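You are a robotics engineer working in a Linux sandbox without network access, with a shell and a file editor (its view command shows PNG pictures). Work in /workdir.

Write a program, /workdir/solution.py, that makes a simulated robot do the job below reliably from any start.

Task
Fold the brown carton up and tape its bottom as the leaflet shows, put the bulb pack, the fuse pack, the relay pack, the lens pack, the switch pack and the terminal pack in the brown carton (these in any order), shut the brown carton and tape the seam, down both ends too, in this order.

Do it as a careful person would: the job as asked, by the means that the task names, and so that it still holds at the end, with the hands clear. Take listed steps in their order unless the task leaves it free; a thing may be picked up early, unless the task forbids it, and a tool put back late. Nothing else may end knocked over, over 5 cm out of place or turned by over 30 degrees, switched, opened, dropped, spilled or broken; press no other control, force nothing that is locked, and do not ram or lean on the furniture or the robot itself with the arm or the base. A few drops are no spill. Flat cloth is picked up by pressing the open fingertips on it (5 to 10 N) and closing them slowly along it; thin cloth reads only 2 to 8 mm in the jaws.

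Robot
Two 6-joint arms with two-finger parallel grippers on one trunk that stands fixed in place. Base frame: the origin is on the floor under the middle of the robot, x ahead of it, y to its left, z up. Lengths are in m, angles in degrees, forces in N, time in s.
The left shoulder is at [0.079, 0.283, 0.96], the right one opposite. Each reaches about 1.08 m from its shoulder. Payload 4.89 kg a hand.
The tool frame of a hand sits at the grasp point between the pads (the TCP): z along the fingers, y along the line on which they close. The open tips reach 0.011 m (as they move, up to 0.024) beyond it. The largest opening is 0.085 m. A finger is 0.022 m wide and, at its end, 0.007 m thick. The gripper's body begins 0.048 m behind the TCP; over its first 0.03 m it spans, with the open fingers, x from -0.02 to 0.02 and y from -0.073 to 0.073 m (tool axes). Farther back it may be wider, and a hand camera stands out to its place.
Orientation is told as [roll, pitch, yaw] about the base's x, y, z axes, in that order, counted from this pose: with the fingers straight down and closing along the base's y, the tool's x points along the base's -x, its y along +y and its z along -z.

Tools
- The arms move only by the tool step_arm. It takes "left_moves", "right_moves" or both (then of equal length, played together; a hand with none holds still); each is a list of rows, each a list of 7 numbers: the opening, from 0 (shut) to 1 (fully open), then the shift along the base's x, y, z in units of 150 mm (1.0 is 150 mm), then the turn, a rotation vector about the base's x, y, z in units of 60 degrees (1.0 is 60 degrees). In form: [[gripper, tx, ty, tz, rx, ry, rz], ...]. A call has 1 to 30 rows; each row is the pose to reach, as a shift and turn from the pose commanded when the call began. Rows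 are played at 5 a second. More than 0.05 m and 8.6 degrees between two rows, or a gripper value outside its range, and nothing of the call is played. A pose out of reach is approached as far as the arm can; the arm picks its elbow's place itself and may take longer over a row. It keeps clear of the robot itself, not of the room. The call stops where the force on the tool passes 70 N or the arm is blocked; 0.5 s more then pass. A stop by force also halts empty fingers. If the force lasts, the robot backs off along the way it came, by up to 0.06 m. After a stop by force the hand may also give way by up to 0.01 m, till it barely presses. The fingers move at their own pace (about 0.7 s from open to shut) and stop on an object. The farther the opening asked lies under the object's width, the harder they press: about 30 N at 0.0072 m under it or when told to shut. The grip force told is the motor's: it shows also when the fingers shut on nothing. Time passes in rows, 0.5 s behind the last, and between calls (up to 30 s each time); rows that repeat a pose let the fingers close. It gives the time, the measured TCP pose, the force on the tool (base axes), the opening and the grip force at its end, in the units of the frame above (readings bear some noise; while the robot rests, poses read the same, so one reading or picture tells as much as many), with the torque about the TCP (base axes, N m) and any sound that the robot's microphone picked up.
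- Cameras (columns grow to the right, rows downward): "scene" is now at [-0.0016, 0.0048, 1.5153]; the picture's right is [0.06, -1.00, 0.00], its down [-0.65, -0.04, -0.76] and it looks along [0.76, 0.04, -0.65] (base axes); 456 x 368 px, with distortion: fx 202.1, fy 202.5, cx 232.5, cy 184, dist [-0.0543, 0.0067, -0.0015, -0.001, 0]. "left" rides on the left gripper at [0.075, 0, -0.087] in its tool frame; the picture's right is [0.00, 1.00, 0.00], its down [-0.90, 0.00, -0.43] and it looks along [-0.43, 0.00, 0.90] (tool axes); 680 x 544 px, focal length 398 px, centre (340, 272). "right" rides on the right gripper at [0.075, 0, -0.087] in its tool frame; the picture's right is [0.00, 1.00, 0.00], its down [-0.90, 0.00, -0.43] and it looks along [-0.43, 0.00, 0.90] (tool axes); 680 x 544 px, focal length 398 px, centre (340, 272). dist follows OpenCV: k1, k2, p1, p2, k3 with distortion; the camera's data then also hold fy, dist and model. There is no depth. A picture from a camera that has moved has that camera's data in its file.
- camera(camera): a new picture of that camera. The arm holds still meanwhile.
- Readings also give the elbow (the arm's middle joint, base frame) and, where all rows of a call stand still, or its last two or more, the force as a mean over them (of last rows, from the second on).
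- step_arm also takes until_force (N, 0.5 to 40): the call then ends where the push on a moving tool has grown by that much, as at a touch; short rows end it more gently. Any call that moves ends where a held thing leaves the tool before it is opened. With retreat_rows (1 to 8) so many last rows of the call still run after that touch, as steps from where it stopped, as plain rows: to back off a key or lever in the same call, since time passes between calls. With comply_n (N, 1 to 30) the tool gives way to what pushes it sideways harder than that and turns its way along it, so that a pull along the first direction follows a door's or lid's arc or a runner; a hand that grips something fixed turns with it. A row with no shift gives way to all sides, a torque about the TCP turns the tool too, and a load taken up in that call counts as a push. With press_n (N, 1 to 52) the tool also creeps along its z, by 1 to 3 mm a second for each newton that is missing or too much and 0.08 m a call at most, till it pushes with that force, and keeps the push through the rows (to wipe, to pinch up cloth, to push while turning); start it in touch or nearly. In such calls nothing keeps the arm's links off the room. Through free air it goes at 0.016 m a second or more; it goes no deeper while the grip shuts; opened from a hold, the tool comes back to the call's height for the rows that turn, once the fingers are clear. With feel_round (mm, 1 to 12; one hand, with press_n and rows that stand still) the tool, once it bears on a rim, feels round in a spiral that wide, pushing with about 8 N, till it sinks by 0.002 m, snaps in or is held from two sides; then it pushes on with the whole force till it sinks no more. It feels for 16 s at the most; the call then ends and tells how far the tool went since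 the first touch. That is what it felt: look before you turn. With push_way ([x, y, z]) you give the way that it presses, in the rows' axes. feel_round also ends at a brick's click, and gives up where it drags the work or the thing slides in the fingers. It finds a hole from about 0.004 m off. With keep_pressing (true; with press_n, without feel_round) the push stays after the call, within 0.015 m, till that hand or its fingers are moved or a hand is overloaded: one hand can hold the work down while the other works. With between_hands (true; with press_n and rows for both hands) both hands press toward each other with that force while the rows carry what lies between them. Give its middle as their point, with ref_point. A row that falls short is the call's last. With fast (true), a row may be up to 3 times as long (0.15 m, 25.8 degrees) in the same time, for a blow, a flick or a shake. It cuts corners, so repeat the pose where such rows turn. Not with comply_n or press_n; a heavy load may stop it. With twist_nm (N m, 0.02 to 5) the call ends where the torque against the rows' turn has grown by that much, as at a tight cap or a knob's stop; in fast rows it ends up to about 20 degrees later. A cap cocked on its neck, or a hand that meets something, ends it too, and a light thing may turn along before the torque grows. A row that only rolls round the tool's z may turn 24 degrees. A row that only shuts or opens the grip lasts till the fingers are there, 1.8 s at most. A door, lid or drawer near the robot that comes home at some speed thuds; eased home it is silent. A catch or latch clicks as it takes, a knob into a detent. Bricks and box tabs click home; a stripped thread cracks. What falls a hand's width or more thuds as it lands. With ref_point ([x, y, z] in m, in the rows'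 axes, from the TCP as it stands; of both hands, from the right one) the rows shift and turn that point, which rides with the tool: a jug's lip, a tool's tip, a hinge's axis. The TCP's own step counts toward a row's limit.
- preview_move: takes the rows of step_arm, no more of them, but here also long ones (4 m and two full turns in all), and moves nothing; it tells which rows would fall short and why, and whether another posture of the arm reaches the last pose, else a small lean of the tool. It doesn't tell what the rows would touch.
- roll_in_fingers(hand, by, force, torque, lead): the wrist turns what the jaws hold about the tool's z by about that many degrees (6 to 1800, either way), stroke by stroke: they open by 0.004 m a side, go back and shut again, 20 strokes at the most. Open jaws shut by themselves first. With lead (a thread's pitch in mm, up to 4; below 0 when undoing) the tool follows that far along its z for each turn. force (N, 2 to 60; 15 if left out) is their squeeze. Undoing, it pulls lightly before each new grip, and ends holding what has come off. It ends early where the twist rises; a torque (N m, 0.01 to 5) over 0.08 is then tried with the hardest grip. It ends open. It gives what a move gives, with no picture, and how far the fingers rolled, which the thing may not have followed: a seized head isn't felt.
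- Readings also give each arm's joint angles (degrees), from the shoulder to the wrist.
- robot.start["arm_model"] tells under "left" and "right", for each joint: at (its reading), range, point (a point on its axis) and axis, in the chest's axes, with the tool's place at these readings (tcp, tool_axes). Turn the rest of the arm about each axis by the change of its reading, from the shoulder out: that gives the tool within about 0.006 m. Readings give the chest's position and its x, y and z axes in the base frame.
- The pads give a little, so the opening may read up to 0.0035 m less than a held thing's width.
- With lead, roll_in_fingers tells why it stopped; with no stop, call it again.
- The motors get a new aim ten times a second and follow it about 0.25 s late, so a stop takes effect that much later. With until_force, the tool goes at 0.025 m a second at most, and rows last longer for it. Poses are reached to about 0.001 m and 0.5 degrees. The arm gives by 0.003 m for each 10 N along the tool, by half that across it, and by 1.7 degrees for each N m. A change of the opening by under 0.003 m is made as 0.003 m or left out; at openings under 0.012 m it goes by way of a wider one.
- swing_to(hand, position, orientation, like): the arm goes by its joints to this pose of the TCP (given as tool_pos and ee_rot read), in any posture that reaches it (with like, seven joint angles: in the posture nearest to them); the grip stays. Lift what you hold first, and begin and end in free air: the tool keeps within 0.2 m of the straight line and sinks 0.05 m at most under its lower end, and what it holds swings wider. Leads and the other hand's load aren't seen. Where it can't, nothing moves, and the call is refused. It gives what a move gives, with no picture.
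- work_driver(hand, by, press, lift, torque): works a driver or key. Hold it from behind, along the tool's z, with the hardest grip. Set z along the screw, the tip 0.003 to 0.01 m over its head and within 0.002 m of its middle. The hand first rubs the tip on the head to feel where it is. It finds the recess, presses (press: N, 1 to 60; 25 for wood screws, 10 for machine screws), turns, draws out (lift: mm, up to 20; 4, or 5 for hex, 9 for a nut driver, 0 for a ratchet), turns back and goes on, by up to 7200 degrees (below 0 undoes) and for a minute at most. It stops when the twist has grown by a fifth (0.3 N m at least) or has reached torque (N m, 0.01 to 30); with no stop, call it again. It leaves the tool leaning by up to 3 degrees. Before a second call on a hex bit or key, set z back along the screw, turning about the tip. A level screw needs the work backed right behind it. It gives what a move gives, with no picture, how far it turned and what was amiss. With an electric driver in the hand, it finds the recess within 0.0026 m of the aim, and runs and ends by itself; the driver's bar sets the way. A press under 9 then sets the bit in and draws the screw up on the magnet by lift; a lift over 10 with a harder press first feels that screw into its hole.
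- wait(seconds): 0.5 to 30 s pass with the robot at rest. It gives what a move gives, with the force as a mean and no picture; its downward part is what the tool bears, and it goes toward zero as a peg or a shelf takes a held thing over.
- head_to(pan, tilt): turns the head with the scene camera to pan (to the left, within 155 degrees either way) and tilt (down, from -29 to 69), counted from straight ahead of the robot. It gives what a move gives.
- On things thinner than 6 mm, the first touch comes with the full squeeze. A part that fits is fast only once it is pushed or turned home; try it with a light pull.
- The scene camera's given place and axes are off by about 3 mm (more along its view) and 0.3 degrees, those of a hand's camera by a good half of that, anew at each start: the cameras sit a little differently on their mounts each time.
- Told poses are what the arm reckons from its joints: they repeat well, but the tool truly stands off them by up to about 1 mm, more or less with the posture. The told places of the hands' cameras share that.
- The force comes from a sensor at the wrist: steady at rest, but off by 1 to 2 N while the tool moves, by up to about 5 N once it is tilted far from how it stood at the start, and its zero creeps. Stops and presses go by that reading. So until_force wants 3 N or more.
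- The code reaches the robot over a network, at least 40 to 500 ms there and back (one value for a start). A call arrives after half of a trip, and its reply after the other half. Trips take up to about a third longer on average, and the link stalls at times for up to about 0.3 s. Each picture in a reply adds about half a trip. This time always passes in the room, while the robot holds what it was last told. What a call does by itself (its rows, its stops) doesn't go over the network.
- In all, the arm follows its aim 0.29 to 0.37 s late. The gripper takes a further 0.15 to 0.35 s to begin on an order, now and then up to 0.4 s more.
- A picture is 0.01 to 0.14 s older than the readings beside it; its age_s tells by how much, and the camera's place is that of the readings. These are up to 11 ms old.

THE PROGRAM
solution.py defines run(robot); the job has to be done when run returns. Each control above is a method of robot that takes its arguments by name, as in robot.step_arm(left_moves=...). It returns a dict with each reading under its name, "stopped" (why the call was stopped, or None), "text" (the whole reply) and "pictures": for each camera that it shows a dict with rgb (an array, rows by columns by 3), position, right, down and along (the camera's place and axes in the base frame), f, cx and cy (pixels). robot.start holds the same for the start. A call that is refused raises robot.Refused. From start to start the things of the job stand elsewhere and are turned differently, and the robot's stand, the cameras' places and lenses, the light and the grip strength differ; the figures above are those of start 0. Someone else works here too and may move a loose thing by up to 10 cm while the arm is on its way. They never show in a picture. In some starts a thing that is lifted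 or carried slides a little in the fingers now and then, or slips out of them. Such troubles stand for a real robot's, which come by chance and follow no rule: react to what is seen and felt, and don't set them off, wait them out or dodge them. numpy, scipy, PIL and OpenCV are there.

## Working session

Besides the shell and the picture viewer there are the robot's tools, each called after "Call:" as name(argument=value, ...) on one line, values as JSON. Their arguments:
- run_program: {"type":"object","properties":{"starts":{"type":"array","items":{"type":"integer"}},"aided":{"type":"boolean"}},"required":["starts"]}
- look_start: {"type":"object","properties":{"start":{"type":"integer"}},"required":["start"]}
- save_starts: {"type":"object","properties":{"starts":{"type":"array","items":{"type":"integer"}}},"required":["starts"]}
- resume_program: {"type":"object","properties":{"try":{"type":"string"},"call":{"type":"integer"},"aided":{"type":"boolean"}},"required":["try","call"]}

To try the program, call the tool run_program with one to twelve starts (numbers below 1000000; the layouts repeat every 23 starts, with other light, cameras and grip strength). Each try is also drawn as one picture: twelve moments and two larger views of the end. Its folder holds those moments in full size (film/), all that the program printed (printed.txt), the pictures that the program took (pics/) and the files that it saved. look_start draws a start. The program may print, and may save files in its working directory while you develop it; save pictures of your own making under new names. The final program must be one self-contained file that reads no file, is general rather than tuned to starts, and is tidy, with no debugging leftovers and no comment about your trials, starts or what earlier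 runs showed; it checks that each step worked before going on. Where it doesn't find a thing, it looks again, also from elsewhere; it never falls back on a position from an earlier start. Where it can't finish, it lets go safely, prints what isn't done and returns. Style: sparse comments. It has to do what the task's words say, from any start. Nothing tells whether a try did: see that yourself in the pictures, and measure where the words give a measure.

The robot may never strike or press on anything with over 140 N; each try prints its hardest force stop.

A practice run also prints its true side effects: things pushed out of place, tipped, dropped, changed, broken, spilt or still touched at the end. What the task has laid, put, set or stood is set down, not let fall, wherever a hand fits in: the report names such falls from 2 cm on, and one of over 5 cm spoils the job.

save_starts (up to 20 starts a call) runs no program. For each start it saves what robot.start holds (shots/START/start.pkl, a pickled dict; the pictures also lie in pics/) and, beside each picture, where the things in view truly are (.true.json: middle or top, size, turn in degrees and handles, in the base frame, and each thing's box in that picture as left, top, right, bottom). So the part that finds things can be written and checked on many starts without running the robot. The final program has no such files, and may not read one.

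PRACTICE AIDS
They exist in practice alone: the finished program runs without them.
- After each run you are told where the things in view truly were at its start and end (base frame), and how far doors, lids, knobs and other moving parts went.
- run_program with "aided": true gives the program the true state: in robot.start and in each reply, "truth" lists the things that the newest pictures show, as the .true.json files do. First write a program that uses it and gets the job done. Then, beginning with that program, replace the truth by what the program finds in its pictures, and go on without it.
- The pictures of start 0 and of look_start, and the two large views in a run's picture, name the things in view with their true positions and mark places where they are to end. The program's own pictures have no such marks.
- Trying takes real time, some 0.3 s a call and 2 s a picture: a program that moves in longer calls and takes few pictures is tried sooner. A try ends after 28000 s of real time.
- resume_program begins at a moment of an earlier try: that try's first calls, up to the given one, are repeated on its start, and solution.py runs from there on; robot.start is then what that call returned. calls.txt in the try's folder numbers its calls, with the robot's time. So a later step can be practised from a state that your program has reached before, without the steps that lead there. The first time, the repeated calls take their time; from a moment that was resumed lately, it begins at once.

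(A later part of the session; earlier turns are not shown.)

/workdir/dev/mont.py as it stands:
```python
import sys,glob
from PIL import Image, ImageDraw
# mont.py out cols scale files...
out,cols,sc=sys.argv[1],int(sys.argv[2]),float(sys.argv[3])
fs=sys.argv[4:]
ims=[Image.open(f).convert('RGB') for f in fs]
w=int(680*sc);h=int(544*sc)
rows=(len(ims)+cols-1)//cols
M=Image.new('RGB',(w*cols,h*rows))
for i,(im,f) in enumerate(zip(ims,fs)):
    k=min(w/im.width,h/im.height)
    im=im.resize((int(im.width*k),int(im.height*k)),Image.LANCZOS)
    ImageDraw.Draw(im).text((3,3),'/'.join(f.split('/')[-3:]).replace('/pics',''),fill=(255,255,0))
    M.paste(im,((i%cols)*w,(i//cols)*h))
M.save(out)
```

Call:
resume_program(try="025_start0", call=125, aided=true)

```text
start 0: the program ran to its end; ended at 218 s after 22 calls; force stops 0; side effects: post gun is still touched; picture: runs/026_start0/film.png
truly, at the start (base frame, m): brown carton middle [0.843, -0.094, 0.722], turned -97.0 degrees; bulb pack middle [0.807, 0.234, 0.742], turned -99.0 degrees; brown carton inside top [0.802, -0.089, 0.798], turned -97.0 degrees; fuse pack middle [0.79, 0.15, 0.742], turned -104.0 degrees; relay pack middle [0.885, 0.219, 0.742], turned -100.0 degrees; lens pack middle [0.869, 0.135, 0.742], turned -97.0 degrees; switch pack middle [0.964, 0.204, 0.742], turned -103.0 degrees; terminal pack middle [0.947, 0.12, 0.742], turned -101.0 degrees; brown carton back bottom flap middle [0.74, -0.232, 0.731], turned to 0.0 degrees (shut 90.0, open 0.0); brown carton right bottom flap middle [0.74, -0.263, 0.724], turned to -0.0 degrees (shut 90.0, open 0.0); brown carton front bottom flap middle [0.758, -0.083, 0.722], turned to 0.0 degrees (shut 90.0, open 0.0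); brown carton left bottom flap middle [0.765, -0.054, 0.728], turned to 0.0 degrees (shut 90.0, open 0.0); brown carton back wall middle [0.826, -0.242, 0.731], turned to 178.0 degrees (shut 90.0, open 0.0); green packing tray middle [0.877, 0.177, 0.726], turned -101.0 degrees; brown carton left wall middle [0.847, -0.064, 0.728], turned to 2.0 degrees (shut 90.0, open 0.0); brown carton back top flap middle [0.911, -0.253, 0.731], turned to 0.0 degrees (shut 90.0, open 0.0)
truly, at the end (base frame, m): brown carton middle [0.732, -0.187, 0.844], turned -43.0 degrees; bulb pack middle [0.807, 0.234, 0.742], turned -99.0 degrees; brown carton inside top [0.785, -0.131, 0.886], turned -43.0 degrees; fuse pack middle [0.79, 0.15, 0.742], turned -104.0 degrees; relay pack middle [0.885, 0.219, 0.742], turned -100.0 degrees; lens pack middle [0.869, 0.135, 0.742], turned -97.0 degrees; switch pack middle [0.964, 0.204, 0.742], turned -103.0 degrees; terminal pack middle [0.947, 0.12, 0.742], turned -101.0 degrees; red tape gun middle [0.594, 0.055, 0.938], turned -44.0 degrees; brown carton back bottom flap middle [0.815, -0.106, 0.892], turned to 90.3 degrees (shut 90.0, open 0.0); brown carton back wall middle [0.841, -0.078, 0.844], turned to 91.8 degrees (shut 90.0, open 0.0); brown carton left bottom flap middle [0.736, -0.087, 0.888], turned to 90.0 degrees (shut 90.0, open 0.0); brown carton front bottom flap middle [0.758, -0.159, 0.892], turned to 90.3 degrees (shut 90.0, open 0.0); brown carton left wall middle [0.709, -0.06, 0.844], turned to 88.2 degrees (shut 90.0, open 0.0); brown carton right wall middle [0.864, -0.206, 0.844], turned to 88.2 degrees (shut 90.0, open 0.0); brown carton left top flap middle [0.708, -0.059, 0.762], turned to -0.5 degrees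 (shut 90.0, open 0.0)
truly, parts that move: brown carton back bottom flap turns from 90 (shut) to 0 (open) degrees: 0 at the start, 0 to 90.3 on the way, 90.3 at the end; brown carton right bottom flap turns from 90 (shut) to 0 (open) degrees: -0 at the start, -0 to 90 on the way, 90 at the end; brown carton front bottom flap turns from 90 (shut) to 0 (open) degrees: 0 at the start, 0 to 90.3 on the way, 90.3 at the end; brown carton left bottom flap turns from 90 (shut) to 0 (open) degrees: 0 at the start, 0 to 90 on the way, 90 at the end; brown carton back wall turns from 90 (shut) to 0 (open) degrees: 178 at the start, 91.8 to 178 on the way, 91.8 at the end; brown carton left wall turns from 90 (shut) to 0 (open) degrees: 2 at the start, 2 to 88.2 on the way, 88.2 at the end; brown carton back top flap turns from 90 (shut) to 0 (open) degrees: 0 at the start, 0 to 2 on the way, 1.6 at the end; brown carton left top flap turns from 90 (shut) to 0 (open) degrees: -0.5 at the start, -0.5 to -0.5 on the way, -0.5 at the end
-0.5 lw=88.2 rbf=90.0 rw=88.2 
top t198 r [0.652, -0.0057, 1.08] F [-1.8, -1.3, -2.3] M [-0.13, -1.02, 0.0] w0.0221 ['heard: rip, rip, rip, rip']
    L [1.0, -0.9, 4.3]
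    | ([0.732, -0.187, 0.844], -43.0, 90) bbf=90.3 btf=2.0 bw=91.8 fbf=90.3 ftf=1.5 lbf=90.0 ltf=-0.5 lw=88.2 rbf=90.0 rw=88.2 
corner t204 r [0.6028, 0.0419, 1.0352] F [-2.0, -0.8, -8.7] M [0.3, -0.54, 0.05] w0.0221 
    L [0.8, -0.6, 4.6]
    | ([0.732, -0.187, 0.844], -43.0, 90) bbf=90.3 btf=2.0 bw=91.8 fbf=90.3 ftf=1.4 lbf=90.0 ltf=-0.5 lw=88.2 rbf=90.0 rw=88.2 
in t206 r [0.5986, 0.0463, 1.0217] F [-2.3, -0.9, -8.6] M [0.34, -0.44, 0.14] w0.0221 
    L [0.9, -0.7, 4.7]
    | ([0.732, -0.187, 0.844], -43.0, 90) bbf=90.3 btf=2.0 bw=91.8 fbf=90.3 ftf=1.4 lbf=90.0 ltf=-0.5 lw=88.2 rbf=90.0 rw=88.2 
down t208 r [0.5918, 0.0533, 0.9886] F [-3.7, -0.2, -8.7] M [0.43, -0.37, 0.13] w0.0221 
    L [1.4, -1.0, 4.4]
    | ([0.733, -0.187, 0.844], -43.0, 90) bbf=90.3 btf=1.9 bw=91.8 fbf=90.3 ftf=1.4 lbf=90.0 ltf=-0.5 lw=88.2 rbf=90.0 rw=88.2 
down t210 r [0.5912, 0.0532, 0.9692] F [-3.0, -0.6, -8.7] M [0.38, -0.44, 0.13] w0.0221 
    L [1.2, -0.9, 4.4]
    | ([0.733, -0.187, 0.844], -43.0, 90) bbf=90.3 btf=1.9 bw=91.8 fbf=90.3 ftf=1.4 lbf=90.0 ltf=-0.5 lw=88.2 rbf=90.0 rw=88.2 
down t212 r [0.5914, 0.0531, 0.9487] F [-3.0, -0.6, -8.3] M [0.37, -0.42, 0.15] w0.0221 
    L [1.3, -1.1, 4.6]
    | ([0.733, -0.187, 0.844], -43.0, 90) bbf=90.3 btf=1.9 bw=91.8 fbf=90.3 ftf=1.4 lbf=90.0 ltf=-0.5 lw=88.2 rbf=90.0 rw=88.2 
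away t214 r [0.5827, 0.0612, 0.9492] F [-2.3, -1.5, -8.8] M [0.3, -0.55, 0.19] w0.0221 
    L [1.6, -1.0, 4.8]
    | ([0.733, -0.187, 0.844], -43.0, 90) bbf=90.3 btf=1.9 bw=91.8 fbf=90.3 ftf=1.4 lbf=90.0 ltf=-0.5 lw=88.2 rbf=90.0 rw=88.2 
away t216 r [0.5543, 0.0894, 0.9492] F [-1.9, -1.1, -8.8] M [0.27, -0.55, 0.16] w0.0221 
    L [1.6, -1.1, 4.4]
    | ([0.733, -0.187, 0.844], -43.0, 90) bbf=90.3 btf=1.9 bw=91.8 fbf=90.3 ftf=1.4 lbf=90.0 ltf=-0.5 lw=88.2 rbf=90.0 rw=88.2 
SHORT ['left hand out of reach, approached as far as the arm can: row 6 (row 6: the arm would meet the other arm; short by 0.008 m and 7.0 degrees)']
look t218 r [0.5541, 0.0896, 0.9493] F [-1.9, -1.2, -9.2] M [0.29, -0.6, 0.17] w0.0221 ['left hand out of reach, approached as far as the arm can: row 6 (row 6: the arm would meet the other arm; short by 0.008 m and 7.0 degrees)']
    L [1.1, -0.1, -0.8]
    | ([0.732, -0.187, 0.844], -43.0, 90) bbf=90.3 bw=91.8 fbf=90.3 ftf=1.4 lbf=90.0 ltf=-0.5 lw=88.2 rbf=90.0 rw=88.2
```

```bash
cd /workdir; d=$(ls -d runs/* | tail -1);  tail -22 $d/calls.txt | tr '\n' ';'; head -20 $d/printed.txt | cut -c1-180; python3 dev/mont.py pics/m.png 3 0.7 $(ls $d/pics/*.png | tail -8 | sed -n '1,3p;6,8p')
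```

```text
126 187.2 s step_arm;127 187.4 s camera;128 192.6 s step_arm;129 192.7 s camera;130 198.2 s step_arm;131 198.3 s camera;132 203.8 s step_arm;133 203.9 s camera;134 205.5 s step_arm;135 205.7 s camera;136 208.3 s step_arm;137 208.4 s camera;138 210.3 s step_arm;139 210.4 s camera;140 212.2 s step_arm;141 212.4 s camera;142 214.0 s step_arm;143 214.1 s camera;144 216.0 s step_arm;145 216.1 s camera;146 218.2 s step_arm;147 218.3 s camera;[[ 0.78  0.62  0.01]
 [ 0.48 -0.6  -0.64]
 [-0.39  0.5  -0.77]]
side hold t187 r [0.8372, -0.1838, 1.0979] F [-1.8, -0.2, -7.7] M [0.31, -0.38, -0.12] w0.0221 
    L [-0.1, 0.2, 4.7]
    | ([0.732, -0.187, 0.844], -43.0, 90) bbf=90.3 btf=1.9 bw=91.8 fbf=90.3 ftf=1.5 lbf=90.0 ltf=-0.5 lw=88.2 rbf=90.0 rw=88.2 
top t193 r [0.7485, -0.0987, 1.0999] F [-1.5, -0.9, -1.7] M [0.29, -0.7, -0.04] w0.0221 ['heard: rip, rip, rip, rip']
    L [1.5, -0.9, 4.6]
    | ([0.732, -0.187, 0.844], -43.0, 90) bbf=90.3 btf=2.0 bw=91.8 fbf=90.3 ftf=1.5 lbf=90.0 ltf=-0.5 lw=88.2 rbf=90.0 rw=88.2 
top t198 r [0.652, -0.0057, 1.08] F [-1.8, -1.3, -2.3] M [-0.13, -1.02, 0.0] w0.0221 ['heard: rip, rip, rip, rip']
    L [1.0, -0.9, 4.3]
    | ([0.732, -0.187, 0.844], -43.0, 90) bbf=90.3 btf=2.0 bw=91.8 fbf=90.3 ftf=1.5 lbf=90.0 ltf=-0.5 lw=88.2 rbf=90.0 rw=88.2 
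corner t204 r [0.6028, 0.0419, 1.0352] F [-2.0, -0.8, -8.7] M [0.3, -0.54, 0.05] w0.0221 
    L [0.8, -0.6, 4.6]
    | ([0.732, -0.187, 0.844], -43.0, 90) bbf=90.3 btf=2.0 bw=91.8 fbf=90.3 ftf=1.4 lbf=90.0 ltf=-0.5 lw=88.2 rbf=90.0 rw=88.2 
in t206 r [0.5986, 0.0463, 1.0217] F [-2.3, -0.9, -8.6] M [0.34, -0.44, 0.14] w0.0221 
    L [0.9, -0.7, 4.7]
    | ([0.732, -0.187, 0.844], -43.0, 90) bbf=90.3 btf=2.0 bw=91.8 fbf=90.3 ftf=1.4 lbf=90.0 ltf=-0.5 lw=88.2 rbf=90.0 rw=88.2 
down t208 r [0.5918, 0.0533, 0.9886] F [-3.7, -0.2, -8.7] M [0.43, -0.37, 0.13] w0.0221 
    L [1.4, -1.0, 4.4]
```

View /workdir/pics/m.png

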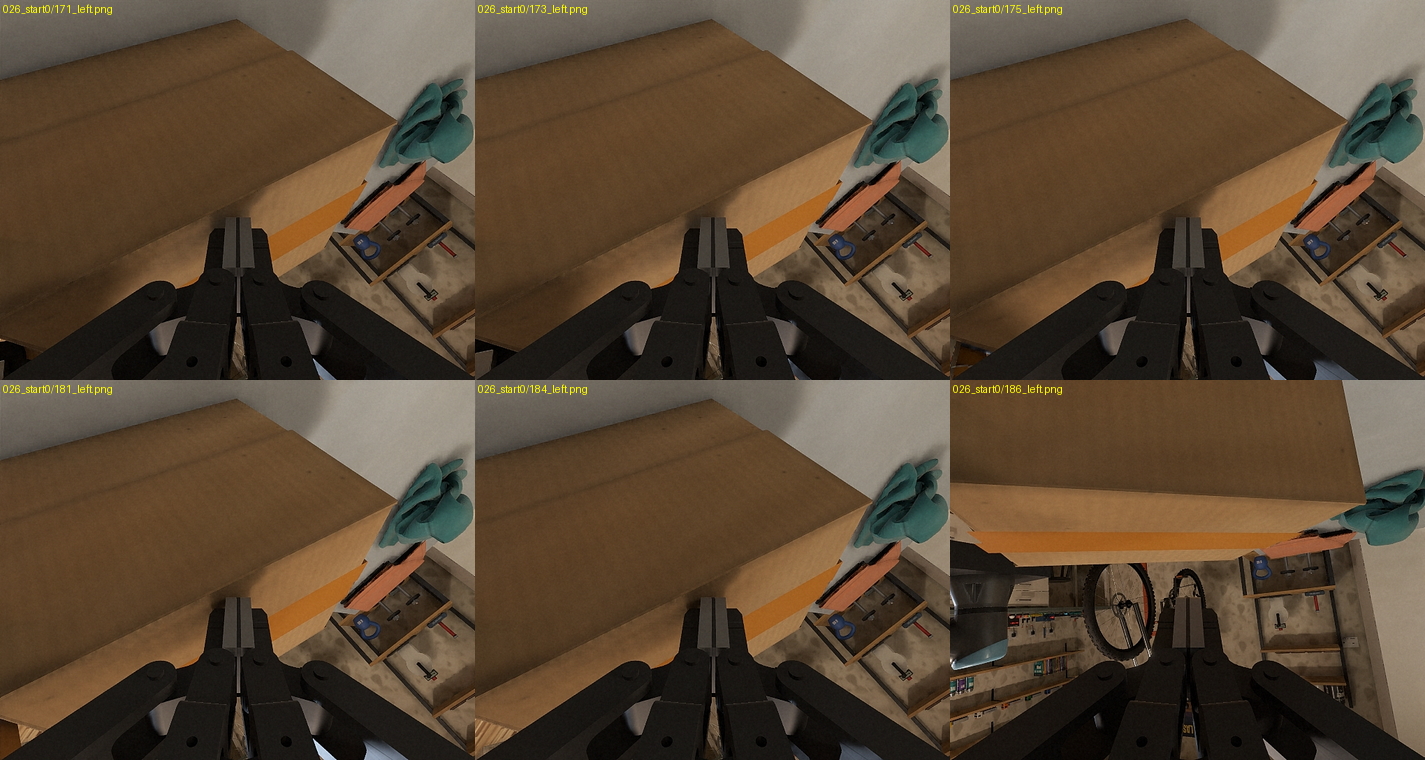

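```bash
cd /workdir; ls dev runs; cat dev/base.py; cat dev/dbg.py; cat dev/open1.py; cat dev/gun.py; cat dev/mk
```

```text
dev:
base.py
dbg.py
e1.py
e10.py
e11.py
e12.py
e13.py
e14.py
e15.py
e16.py
e17.py
e18.py
e19.py
e2.py
e20.py
e21.py
e22.py
e23.py
e24.py
e3.py
e4.py
e5.py
e6.py
e7.py
e8.py
e9.py
gun.py
kin.py
mk
mont.py
open1.py
ortho.py

runs:
002_start1
003_start0
004_start0
005_start0
006_start0
007_start0
008_start0
009_start0
010_start0
011_start0
012_start0
013_start0
014_start0
015_start0
016_start0
017_start0
018_start0
019_start0
020_start0
021_start0
022_start0
023_start0
024_start0
025_start0
026_start0
import math
import re
import numpy as np
import cv2
from scipy.spatial.transform import Rotation as Rot

DOWN = np.diag([-1.0, 1.0, -1.0])
EX, EY, EZ = np.eye(3)


def vec(*a):
    return np.array(a, float)


def unit(v):
    return np.asarray(v, float) / np.linalg.norm(v)


def turn(axis, deg):
    return Rot.from_rotvec(unit(axis) * math.radians(deg)).as_matrix()


def rpy(r, p, y):
    return Rot.from_euler('xyz', [r, p, y], degrees=True).as_matrix() @ DOWN


def to_rpy(R):
    return Rot.from_matrix(R @ DOWN.T).as_euler('xyz', degrees=True)


def frame(z, y):
    z = unit(z)
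    y = unit(np.asarray(y, float) - z * np.dot(y, z))
    return np.column_stack([np.cross(y, z), y, z])


def rotvec(R):
    return Rot.from_matrix(R).as_rotvec()


class Bot:
    def __init__(s, robot):
        s.r = robot
        s.last = robot.start
        s.cmd = {h: s.pose(h) for h in ('left', 'right')}
        s.grip = {h: min(1.0, robot.start[h + '_gripper_width'] / 0.085) for h in ('left', 'right')}

    def pose(s, h):
        return np.array(s.last[h + '_tool_pos'], float), rpy(*s.last[h + '_ee_rot'])

    def force(s, h):
        return np.array(s.last[h + '_force'], float)

    def path(s, h, way, step, ang):
        p0, R0 = s.cmd[h]
        g0 = s.grip[h]
        out = []
        for w in way:
            p1 = p0 if w[0] is None else np.array(w[0], float)
            R1 = R0 if len(w) < 2 or w[1] is None else w[1]
            g1 = g0 if len(w) < 3 or w[2] is None else w[2]
            rv = rotvec(R1 @ R0.T)
            n = max(1, math.ceil(np.linalg.norm(p1 - p0) / step - 1e-6), math.ceil(math.degrees(np.linalg.norm(rv)) / ang - 1e-6))
            for i in range(1, n + 1):
                out.append((p0 + (p1 - p0) * i / n, Rot.from_rotvec(rv * i / n).as_matrix() @ R0, g1))
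            p0, R0, g0 = p1, R1, g1
        return out

    def play(s, paths, **kw):
        n = max(len(v) for v in paths.values())
        paths = {h: v + [v[-1]] * (n - len(v)) for h, v in paths.items()}
        a = 0
        while a < n:
            args = {}
            for h, v in paths.items():
                p0, R0 = s.cmd[h]
                args[h + '_moves'] = [[float(g)] + [float(x) for x in (p - p0) / 0.15] + [float(x) for x in np.degrees(rotvec(R @ R0.T)) / 60] for p, R, g in v[a:a + 30]]
            s.last = s.r.step_arm(**args, **kw)
            why = s.last['stopped']
            for h, v in paths.items():
                p, R, g = v[a:a + 30][-1]
                s.cmd[h], s.grip[h] = (p, R), g
            for h in paths:
                if h + ' hand out of reach' in s.last['text']:
                    print('SHORT', [l for l in s.last['text'].split('\n') if 'out of reach' in l])
                    s.cmd[h] = s.pose(h)
            if why or 'press_n' in kw:
                for h in s.cmd:
                    if h in paths or why:
                        s.cmd[h] = s.pose(h)
            if why and 'left the tool' in why:
                print('LEFT TOOL', why)
                a += max(1, int(re.search(r'row (\d+)', why).group(1)) - 1)
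                continue
            if why:
                break
            a += 30
        return s.last

    def go(s, h, *way, step=0.04, ang=8, **kw):
        return s.play({h: s.path(h, way, step, ang)}, **kw)

    def both(s, left, right, step=0.04, ang=8, **kw):
        return s.play({'left': s.path('left', left, step, ang), 'right': s.path('right', right, step, ang)}, **kw)

    def look(s, cam):
        r = s.r.camera(camera=cam)
        s.shot = r
        return r['pictures'][cam]


def reach(g):
    return -0.032 + math.sqrt(0.0568 ** 2 - (g * 0.0425 - 0.0054) ** 2)


def sin(d):
    return math.sin(math.radians(d))


def cos(d):
    return math.cos(math.radians(d))


TABLE = 0.72
LONG, SHORT, WALL, FLAP, CARD = 0.21, 0.15, 0.096, 0.076, 0.0036


SIDE = {'left': 1, 'right': -1}
LIMITS = np.array([[-170, 170], [-95, 112], [2, 164], [-66, 273], [-170, 170], [-175, 175]])


def joints(h, p, R, flip=False):
    """Joint angles and link points (elbow up) for a tool pose, or None out of reach."""
    k = SIDE[h]
    base = vec(0.06, 0.42 * k, 0.96)
    wrist = p - 0.242 * R[:, 2]
    d = wrist - base
    r = math.hypot(d[0], d[1])
    if r < 0.14:
        return None
    head = math.atan2(d[1], d[0]) + k * math.asin(0.134 / r)
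    fwd, n = vec(math.cos(head), math.sin(head), 0), vec(-math.sin(head), math.cos(head), 0)
    f = unit(np.cross(R[:, 2], n)) * (-1 if flip else 1)
    w1 = wrist - 0.1 * f
    x, z = (w1 - base) @ fwd, w1[2] - base[2]
    c = (x * x + z * z - 0.425 ** 2 - 0.392 ** 2) / (2 * 0.425 * 0.392)
    if abs(c) > 1:
        return None
    bend = math.acos(c)
    lift = math.atan2(x, z) - math.atan2(0.392 * math.sin(bend), 0.425 + 0.392 * c)
    q4 = (math.degrees(lift + bend + math.atan2(f[2], f @ fwd)) + 76) % 360 - 76
    q5 = math.degrees(math.atan2(R[:, 2] @ np.cross(n, f), -k * (R[:, 2] @ n)))
    q6 = -k * math.degrees(math.atan2(f @ R[:, 1], -(f @ R[:, 0])))
    q = vec(-k * math.degrees(head), math.degrees(lift), math.degrees(bend), q4, q5, q6)
    elbow = base + 0.425 * (fwd * math.sin(lift) + EZ * math.cos(lift))
    return q, dict(base=base, n=n * k, elbow=elbow, w1=w1, wrist=wrist)


def things(b, cam='scene'):
    b.look(cam)
    return {t['name'].replace('brown carton ', ''): t for t in b.shot.get('truth', [])}


def show(b, tag, cam='scene'):
    T = things(b, cam)
    c = T.get('brown carton')
    s = ' '.join('%s=%s' % (''.join(w[0] for w in n.split()), t['now']) for n, t in sorted(T.items()) if 'now' in t)
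    print(tag, '|', c and (c['centre'], c['yaw'], c['tilt']), s, [(n, t) for n, t in T.items() if 'tape' in n and 'gun' not in n] or '')
    return T


def state(b, tag=''):
    r = b.last
    print(tag, 't%.0f' % r['clock'], ' '.join('%s p%s F%s w%.4f' % (h[0].upper(), np.round(r[h + '_tool_pos'], 4).tolist(), r[h + '_force'], r[h + '_gripper_width']) for h in ('left', 'right')), r['stopped'] or '')


def extra(b):
    return [l for l in b.last['text'].split('\n') if not re.match(r'(left|right)_(ee|for|mom|grip|elb|tool|joint)|chest|head|clock|(left|right) joints allow', l)]


def fm(b, h, tag=''):
    r = b.last
    print(tag, 't%.0f' % r['clock'], h[0], np.round(r[h + '_tool_pos'], 4).tolist(), 'F', r[h + '_force'], 'M', r[h + '_moment'], 'w%.4f' % r[h + '_gripper_width'], extra(b) or '')

def flat(T):
    c = vec(*T['brown carton']['centre']); c[2] = 0.72
    y = math.radians(T['brown carton']['yaw'])
    u = -vec(math.cos(y), math.sin(y), 0)
    return c, u, np.cross(EZ, u)


def hinges(T):
    return {''.join(w[0] for w in n.split()): t for n, t in T.items() if 'now' in t}


def short_grips(M, e, th, z, back=0.0, sl=0.05, sr=0.10):
    f = np.cross(e, EZ)
    d = -e * cos(th) + f * sin(th); n = e * sin(th) + f * cos(th)
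    R = frame(-EZ, n)
    o = vec(M[0], M[1], z + back)
    return (o + e * 0.105 + d * (sl - 0.075) + n * CARD / 2, R), (o - e * 0.105 + d * (sr - 0.075) - n * CARD / 2, R)


def push(crease, out, alpha, rho, tau, g, gap=0.0):
    """Tool pose whose tips touch the outer face of a flap that leans in by alpha."""
    R = frame(-EZ * cos(tau) - out * sin(tau), np.cross(-EZ, out))
    along = EZ * cos(alpha) - out * sin(alpha)
    n = out * cos(alpha) + EZ * sin(alpha)
    tip = crease + along * rho + n * (CARD + gap + 0.011 * abs(R[:, 0] @ n))
    return tip - R[:, 2] * reach(g), R, g


def touch(point, n, R, g, gap=0.0):
    """Tool pose that sets the fingertips' nearest corner on the plane through point with outer normal n."""
    half = 0.011 * abs(R[:, 0] @ n) + (g * 0.0425 + 0.007) * abs(R[:, 1] @ n)
    return point + n * (half + gap) - R[:, 2] * reach(g), R, g


def on_flap(crease, out, alpha, rho, R, g, gap=0.0):
    along = EZ * cos(alpha) - out * sin(alpha)
    n = out * cos(alpha) + EZ * sin(alpha)
    return touch(crease + along * rho + n * CARD, n, R, g, gap)


def up(w, dz):
    return (w[0] + EZ * dz,) + tuple(w[1:])


def check(h, *ways):
    for w in ways:
        r = joints(h, w[0], w[1])
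        if r is None or (r[0] < LIMITS[:, 0]).any() or (r[0] > LIMITS[:, 1]).any():
            print('BAD', h, w[0].round(3), r and r[0].round())

ROLLER = vec(0.2345, -0.032, 0)


def gun_grip(phi, X=0.045, Z=0.004):
    return vec(X, 0, Z), frame(vec(sin(phi), 0, -cos(phi)), EY)


def gun_axes(beta):
    X = vec(sin(beta), 0, -cos(beta)); Z = -EY
    return np.column_stack([X, np.cross(Z, X), Z])


def at_roller(p, G, grip):
    return p + G @ (grip[0] - ROLLER), G @ grip[1]


#!/bin/bash
cd /workdir/dev; cat base.py dbg.py "$@" > ../solution.py; python3 -m py_compile ../solution.py && rm -rf ../__pycache__
```

```bash
cd /workdir/dev; for f in e14 e15 e16 e18 e20 e21 e22 e24; do echo "#### $f"; cat $f.py; done; tail -15 ../runs/026*/calls.txt
```

```text
#### e14

def run(robot):
    b = Bot(robot)
    T = {t['name']: t for t in robot.start['truth']}
    c, u, a = flat(T)
    P = lambda U, A, Z: c + u * U + a * A + EZ * Z
    tau, gl, gr = 20, 0.85, 0.3
    RL = frame(-EZ * cos(tau) - u * sin(tau), -a)
    def left_at(th, pre):
        n = u * sin(th) + EZ * cos(th)
        corner = P(0.105, 0, CARD) + 0.009 * (-u * cos(th) + EZ * sin(th)) + n * (CARD + max(0, 0.022 * sin(th - tau)) - pre)
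        return corner - 0.011 * (u * cos(tau) - EZ * sin(tau)) - RL[:, 2] * reach(gl)
    def RRf(deg):
        z = -EZ * sin(deg) - a * cos(deg)
        return frame(z, np.cross(z, -u))
    def tcpR(tip, R): return tip - R[:, 2] * reach(gr) - R[:, 1] * np.sign(-R[2, 1]) * gr * 0.0425
    RR = RRf(35); U = -0.08
    b.both([(left_at(2, -0.12), RL, gl), (left_at(2, -0.01), RL, gl)], [(tcpR(P(U, 0.15, 0.1), RR), RR, gr), (tcpR(P(U, 0.133, 0.0065), RR), RR, gr)])
    b.go('left', (left_at(2, 0.008),), step=0.004); state(b, 'press')
    b.go('right', *[(tcpR(P(U, A, Z), RR),) for A, Z in ((0.120, 0.0065), (0.116, 0.011), (0.105, 0.012), (0.098, 0.016), (0.098, 0.026))], step=0.003); state(b, 'scoop')
    def right_at(th, pitch):
        R = RRf(pitch)
        crease = P(U + SHORT * (1 - cos(th)), 0.048, CARD * 1.5 + SHORT * sin(th))
        return crease - R[:, 2] * (0.076 - 0.028 + reach(0)), R
    b.go('right', (*right_at(9, 22), 0.15), step=0.004, ang=3); state(b, 'pre')
    b.go('right', (None, None, 0), (None,), (None,)); state(b, 'pinch')
    ths = (12, 16, 20, 25, 30, 35, 40, 45, 50, 55, 60, 65, 70, 75, 80, 85, 90)
    b.both([(left_at(th, max(0.001, 0.008 - th * 0.00015)),) for th in ths], [right_at(th + 1, max(0, 22 - (th - 8) * 0.4)) for th in ths], step=0.02); state(b, 'arc')
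    show(b, 'arc', 'right')
    ths = (80, 70, 60, 50, 40, 35)
    b.both([(left_at(th, 0),) for th in ths], [right_at(th, 0) for th in ths], step=0.02); state(b, 'back')
    b.go('left', (b.cmd['left'][0] + u * 0.02 + EZ * 0.03,), (b.cmd['left'][0] + u * 0.15 + EZ * 0.25,)); state(b, 'left off')
    show(b, 'left off', 'right')
    p0, R0 = b.cmd['right']
    goal = vec(0.78, -0.16, 0.72 + 0.248 - 0.028 + reach(0))
    R1 = frame(-EZ, -EX)
    b.go('right', (p0 + EZ * 0.08, RRf(10)), (goal + EZ * 0.03 - EX * 0.03, RRf(60)), (goal + EZ * 0.02, R1), step=0.02, ang=5); fm(b, 'right', 'hang')
    show(b, 'hang', 'right')
    b.go('right', (goal,), step=0.005); fm(b, 'right', 'stand')
    b.go('right', (None, None, 0.3), (None,), (None,), (goal + EZ * 0.1,))
    T = show(b, 'stand', 'right')
    for n, t in hinges(T).items(): print(n, t)
#### e15

def run(robot):
    b = Bot(robot)
    H = hinges(things(b, 'right'))
    M = (vec(*H['lw']['centre']) + vec(*H['rw']['centre'])) / 2
    e = unit(vec(*H['lbf']['pivot']) - vec(*H['rbf']['pivot']))
    e = EY
    th = H['lw']['now']
    z = 0.964 - 0.034 + reach(0)
    L, R = short_grips(M, e, th, z, 0.08)
    b.both([(*L, 0.3)], [(*R, 0.3)])
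    show(b, 'above', 'left'); show(b, 'above', 'right')
    L, R = short_grips(M, e, th, z)
    b.both([L], [R], step=0.015); state(b, 'in')
    b.both([(None, None, 0)] * 3, [(None, None, 0)] * 3); state(b, 'pinch')
    show(b, 'pinch', 'left')
    def to(th0, th1, lift=0.01):
        G = [short_grips(M, e, t, z + lift) for t in np.linspace(th0, th1, int(abs(th1 - th0) / 6) + 2)]
        b.both([g[0] for g in G], [g[1] for g in G], step=0.02)
        print('at', th1, b.last['left_force'], b.last['left_moment'], b.last['right_force'], b.last['right_moment'], extra(b))
    for t in (60, 90, 110, 130, 150, 130, 110, 90):
        to(th, t); th = t
        if t in (90, 110, 130, 150): show(b, 'at', 'left')
    to(90, 90, 0)
    b.both([(None, None, 0.6)] * 4, [(None, None, 0.6)] * 4); state(b, 'open')
    show(b, 'open', 'left')
    b.both([(b.cmd['left'][0] + EZ * 0.1,)], [(b.cmd['right'][0] + EZ * 0.1,)])
    show(b, 'free', 'left')
    robot.wait(seconds=20)
    show(b, 'later', 'left')
#### e16

def run(robot):
    b = Bot(robot)
    M = vec(0.76, -0.159, 0.888)
    e, f = EY, EX
    g, tau = 0.4, 20
    def S(k, al, gap=0.0, rho=0.05): return push(M + k * e * 0.105, k * e, al, rho, tau, g, gap)
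    print(S(1, 0)[1])
    def up(w, dz): return (w[0] + EZ * dz,) + tuple(w[1:])
    b.both([up(S(1, 0, 0.02), 0.1), S(1, 0, 0.02)], [up(S(-1, 0, 0.02), 0.1), S(-1, 0, 0.02)])
    def fold(a0, a1):
        als = np.linspace(a0, a1, int(abs(a1 - a0) / 8) + 2)
        b.both([S(1, al) for al in als], [S(-1, al) for al in als], step=0.02); state(b, 'to %d' % a1)
        show(b, '   ', 'left')
    fold(0, 45); fold(45, 90); fold(90, 10)
    fold(10, 120); fold(120, 30)
    fold(30, 140); fold(140, 30)
    b.both([up(S(1, 30), 0.1)], [up(S(-1, 30), 0.1)])
    show(b, 'free', 'left')
    robot.wait(seconds=20)
    show(b, 'later', 'left')
#### e18

def run(robot):
    b = Bot(robot)
    M = vec(0.76, -0.157, 0)
    z = 0.968 - 0.03 + reach(0)
    def front(M, yaw):
        Y = turn(EZ, yaw)
        return M - Y @ EY * 0.0768 + EZ * z, frame(-EZ, -Y @ EY)
    b.go('left', (vec(0.7, 0.2, 1.1), rpy(0, -20, 0)))
    w = front(M, -90)
    b.go('right', (*up(w, 0.08), 0.4), w, (None, None, 0), (None,), (None,)); state(b, 'pinch')
    C = vec(0.78, -0.13, 0)
    b.go('right', *[up(front(M + (C - M) * t, -90 + 45 * t), 0.001) for t in np.linspace(0, 1, 10)], front(C, -45), (None, None, 0.4), (None,), (None,), up(front(C, -45), 0.08))
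    show(b, 'turned', 'right')
    e, f = unit(vec(1, -1, 0)), unit(vec(1, 1, 0))
    top = C + EZ * 0.892
    g = 0.0
    zl = -EZ * cos(30) + e * sin(30)
    zl = zl * cos(10) - f * sin(10)
    RL = frame(zl, np.cross(zl, f))
    zr = -EZ * cos(20) + f * sin(20)
    RR = frame(zr, np.cross(zr, -f))
    L = lambda al, gap=0: on_flap(top + f * 0.075, f, al, 0.05, RL, g, gap)
    R = lambda al, gap=0: on_flap(top - f * 0.075, -f, al, 0.05, RR, g, gap)
    check('left', up(L(0, 0.02), 0.06), L(0), L(90)); check('right', up(R(0, 0.02), 0.06), R(0), R(90))
    b.both([up(L(0, 0.02), 0.06), L(0, 0.02)], [up(R(0, 0.02), 0.06), R(0, 0.02)])
    def fold(a0, a1):
        als = np.linspace(a0, a1, int(abs(a1 - a0) / 8) + 2)
        b.both([L(al) for al in als], [R(al) for al in als], step=0.02); state(b, 'to %d' % a1)
        show(b, '   ', 'left')
    fold(0, 60); fold(60, 90); fold(90, 100); fold(100, 110); fold(110, 30)
    b.both([up(L(30), 0.06)], [up(R(30), 0.06)])
    show(b, 'free', 'left')
#### e20

def run(robot):
    b = Bot(robot)
    C = vec(0.779, -0.131, 0)
    e, f = unit(vec(1, -1, 0)), unit(vec(1, 1, 0))
    top = C + EZ * 0.892
    lean = 60
    def pinch(al, back=0.0):
        along = EZ * cos(al) - f * sin(al); n = f * cos(al) + EZ * sin(al)
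        R = frame(e * sin(lean) - along * cos(lean), n)
        return top + f * 0.075 + n * CARD / 2 + along * 0.046 - e * 0.078 - R[:, 2] * (reach(0) + back), R
    print(pinch(0)[1].round(2))
    check('left', pinch(0, 0.07), pinch(0), pinch(60), pinch(60, 0.06))
    b.go('left', (*up(pinch(0, 0.09), 0.08), 0.3), pinch(0, 0.07)); show(b, 'before', 'left')
    b.go('left', pinch(0), (None, None, 0), (None,), (None,), step=0.02); state(b, 'pinch'); show(b, '   ', 'left')
    zh = -EZ * cos(10) + f * sin(10)
    RH = frame(zh, np.cross(zh, -f))
    H = lambda dz: touch(top - f * 0.022 + EZ * dz, EZ, RH, 1.0)
    b.go('right', H(0.12), H(0.04), H(-0.006), step=0.02); state(b, 'hold'); show(b, '   ', 'right')
    for als in ((8, 16, 24, 30), (38, 46, 54, 60)):
        b.go('left', *[pinch(al) for al in als]); fm(b, 'left', 'roll'); show(b, '   ', 'right')
    b.go('right', H(0.12))
    zr = -EZ * cos(25) + f * sin(25)
    RR = frame(zr, np.cross(zr, -f))
    R = lambda al, gap=0: on_flap(top - f * 0.075 + e * 0.05, -f, al, 0.055 - 0.015 * max(0, al - 45) / 45, RR, 0, gap)
    b.go('right', up(R(0, 0.02), 0.08), R(0, 0.02)); show(b, 'ready', 'right')
    def fold(h, W, a0, a1):
        als = np.linspace(a0, a1, int(abs(a1 - a0) / 8) + 2)
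        b.go(h, *[W(al) for al in als], step=0.02, until_force=25); state(b, 'to %d' % a1)
        show(b, '   ', 'right')
    fold('right', R, 0, 45); fold('right', R, 45, 92); fold('right', R, 92, 98)
    b.go('left', pinch(50), pinch(42), pinch(35), (None, None, 0.25), (None,), pinch(35, 0.07)); show(b, 'left off', 'right'); show(b, 'left off', 'left')
    zl = -EZ * cos(35) + e * sin(35)
    RL = frame(zl, f)
    g = 0.8
    def L(al, gap=0):
        rho = 0.055 - 0.015 * max(0, al - 45) / 45
        along = EZ * cos(al) - f * sin(al); n = f * cos(al) + EZ * sin(al)
        tip = top + f * 0.075 - e * 0.04 + along * rho + n * (CARD + gap)
        return tip - f * (g * 0.0425) + EZ * 0.011 * sin(35) - RL[:, 2] * reach(g), RL, g
    b.go('left', up(pinch(35, 0.07), 0.08), up(L(30, 0.015), 0.06), L(30, 0.015)); show(b, 'ready', 'left')
    fold('left', L, 30, 60); fold('left', L, 60, 90); fold('left', L, 90, 96)
    b.go('right', R(60), up(R(60), 0.1)); state(b, 'held'); show(b, 'held', 'right'); show(b, 'held', 'left')
#### e21

def run(robot):
    b = Bot(robot)
    b.grip['left'] = 0.8
    b.go('left', (b.cmd['left'][0] - EZ * 0.010,), step=0.004); state(b, 'press'); show(b, 'press', 'right')
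    o = vec(0.789, -0.44, 0.749)
    grip = gun_grip(35)
    p, R = o + grip[0], grip[1]
    b.go('right', (vec(0.75, -0.42, 1.0), R, 0.6), (p - R[:, 2] * 0.12, R, 0.6), (p, R, 0.6))
    b.go('right', (None, None, 0), (None,), (None,))
    b.go('right', (p + EZ * 0.01,), step=0.005)
    b.go('right', (p + EZ * 0.25,))
    T = things(b, 'right'); print(T.get('red tape gun'))
    grip = gun_grip(45.5, 0.0413, 0.0013)
    C = vec(0.7845, -0.1345, 0.8956)
    Y = turn(EZ, -44); e = Y @ EX
    W = lambda s, dz, be: at_roller(C + e * s + EZ * dz, Y @ gun_axes(be), grip)
    b.go('right', W(0.2, 0.05, 0), W(0.15, -0.05, -15)); fm(b, 'right', 'ready')
    T = show(b, 'ready', 'left'); print(T.get('red tape gun'))
    show(b, 'ready', 'right')
#### e22

def run(robot):
    b = Bot(robot)
    b.grip['right'] = 0
    grip = gun_grip(41.3, 0.043, 0.002)
    C = vec(0.787, -0.132, 0.8956)
    Y = turn(EZ, -44); e = Y @ EX
    W = lambda s, dz, be: at_roller(C + e * s + EZ * dz, Y @ gun_axes(be), grip)
    def rep(tag):
        fm(b, 'right', tag); print('    L', b.last['left_force'])
        T = show(b, '   ', 'left'); g = T.get('red tape gun'); print('   ', g and (g['centre'], g['yaw'], g['tilt']))
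    b.go('right', W(0.135, -0.05, -15)); rep('near')
    b.go('right', W(0.117, -0.05, -15), step=0.003); rep('touch')
    b.go('right', W(0.114, -0.05, -15), step=0.003); rep('press')
    b.go('right', W(0.114, -0.025, -15), step=0.004); rep('up')
    b.go('right', W(0.114, -0.002, -15), step=0.004); rep('rim')
    b.go('right', *[W(0.106 + 0.009 * cos(t), -0.002 + 0.009 * sin(t), -15 + t / 6) for t in (20, 45, 70, 90)], step=0.004); rep('corner')
    b.go('right', W(0.08, 0.007, 0), step=0.005); rep('top')
    b.go('right', W(0.04, 0.007, 0), step=0.005); rep('top')
#### e24

def run(robot):
    b = Bot(robot)
    b.grip['right'] = 0; b.grip['left'] = 0.8
    grip = gun_grip(41.3, 0.043, 0.002)
    C = vec(0.7855, -0.131, 0.8956)
    Y = turn(EZ, -44); e = Y @ EX; f = Y @ EY
    W = lambda s, dz, be: at_roller(C + e * s + EZ * dz, Y @ gun_axes(be), grip)
    def rep(tag):
        fm(b, 'right', tag); print('    L', b.last['left_force'])
        T = show(b, '   ', 'left'); g = T.get('red tape gun')
    z = unit(e * 0.45 - f * 0.45 - EZ * 0.77)
    RL = frame(z, np.cross(z, f))
    print(RL.round(2))
    L = lambda dz: touch(C + f * 0.06 + e * 0.0 + EZ * dz, EZ, RL, 0)
    check('left', L(0.04), L(0))
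    b.go('left', (C - e * 0.07 + f * 0.06 + EZ * 0.06, RL, 0), L(0.03), L(-0.007)); rep('side hold')
    b.go('right', W(0.04, 0.008, 0), W(-0.03, 0.008, 15), step=0.006); rep('top')
    b.go('right', W(-0.10, 0.008, 35), step=0.006); rep('top')
    b.go('right', W(-0.112, 0.008, 40), W(-0.124, 0.002, 45), W(-0.126, -0.008, 50), step=0.004); rep('corner')
    b.go('right', W(-0.119, -0.01, 55), step=0.004); rep('in')
    b.go('right', W(-0.117, -0.03, 60), step=0.004); rep('down')
    b.go('right', W(-0.117, -0.05, 60), step=0.004); rep('down')
    b.go('right', W(-0.117, -0.07, 60), step=0.004); rep('down')
    b.go('right', W(-0.13, -0.07, 60), step=0.004); rep('away')
    b.go('right', W(-0.17, -0.07, 60), step=0.008); rep('away')
    z = unit(e * 0.3 - f * 0.8 - EZ * 0.5)
    RL = frame(z, np.cross(z, -EZ))
    b.go('left', L(0.05), (C - e * 0.18 + f * 0.16 + EZ * 0.03, RL, 1)); rep('look')
133 203.9 s camera
134 205.5 s step_arm
135 205.7 s camera
136 208.3 s step_arm
137 208.4 s camera
138 210.3 s step_arm
139 210.4 s camera
140 212.2 s step_arm
141 212.4 s camera
142 214.0 s step_arm
143 214.1 s camera
144 216.0 s step_arm
145 216.1 s camera
146 218.2 s step_arm
147 218.3 s camera
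```

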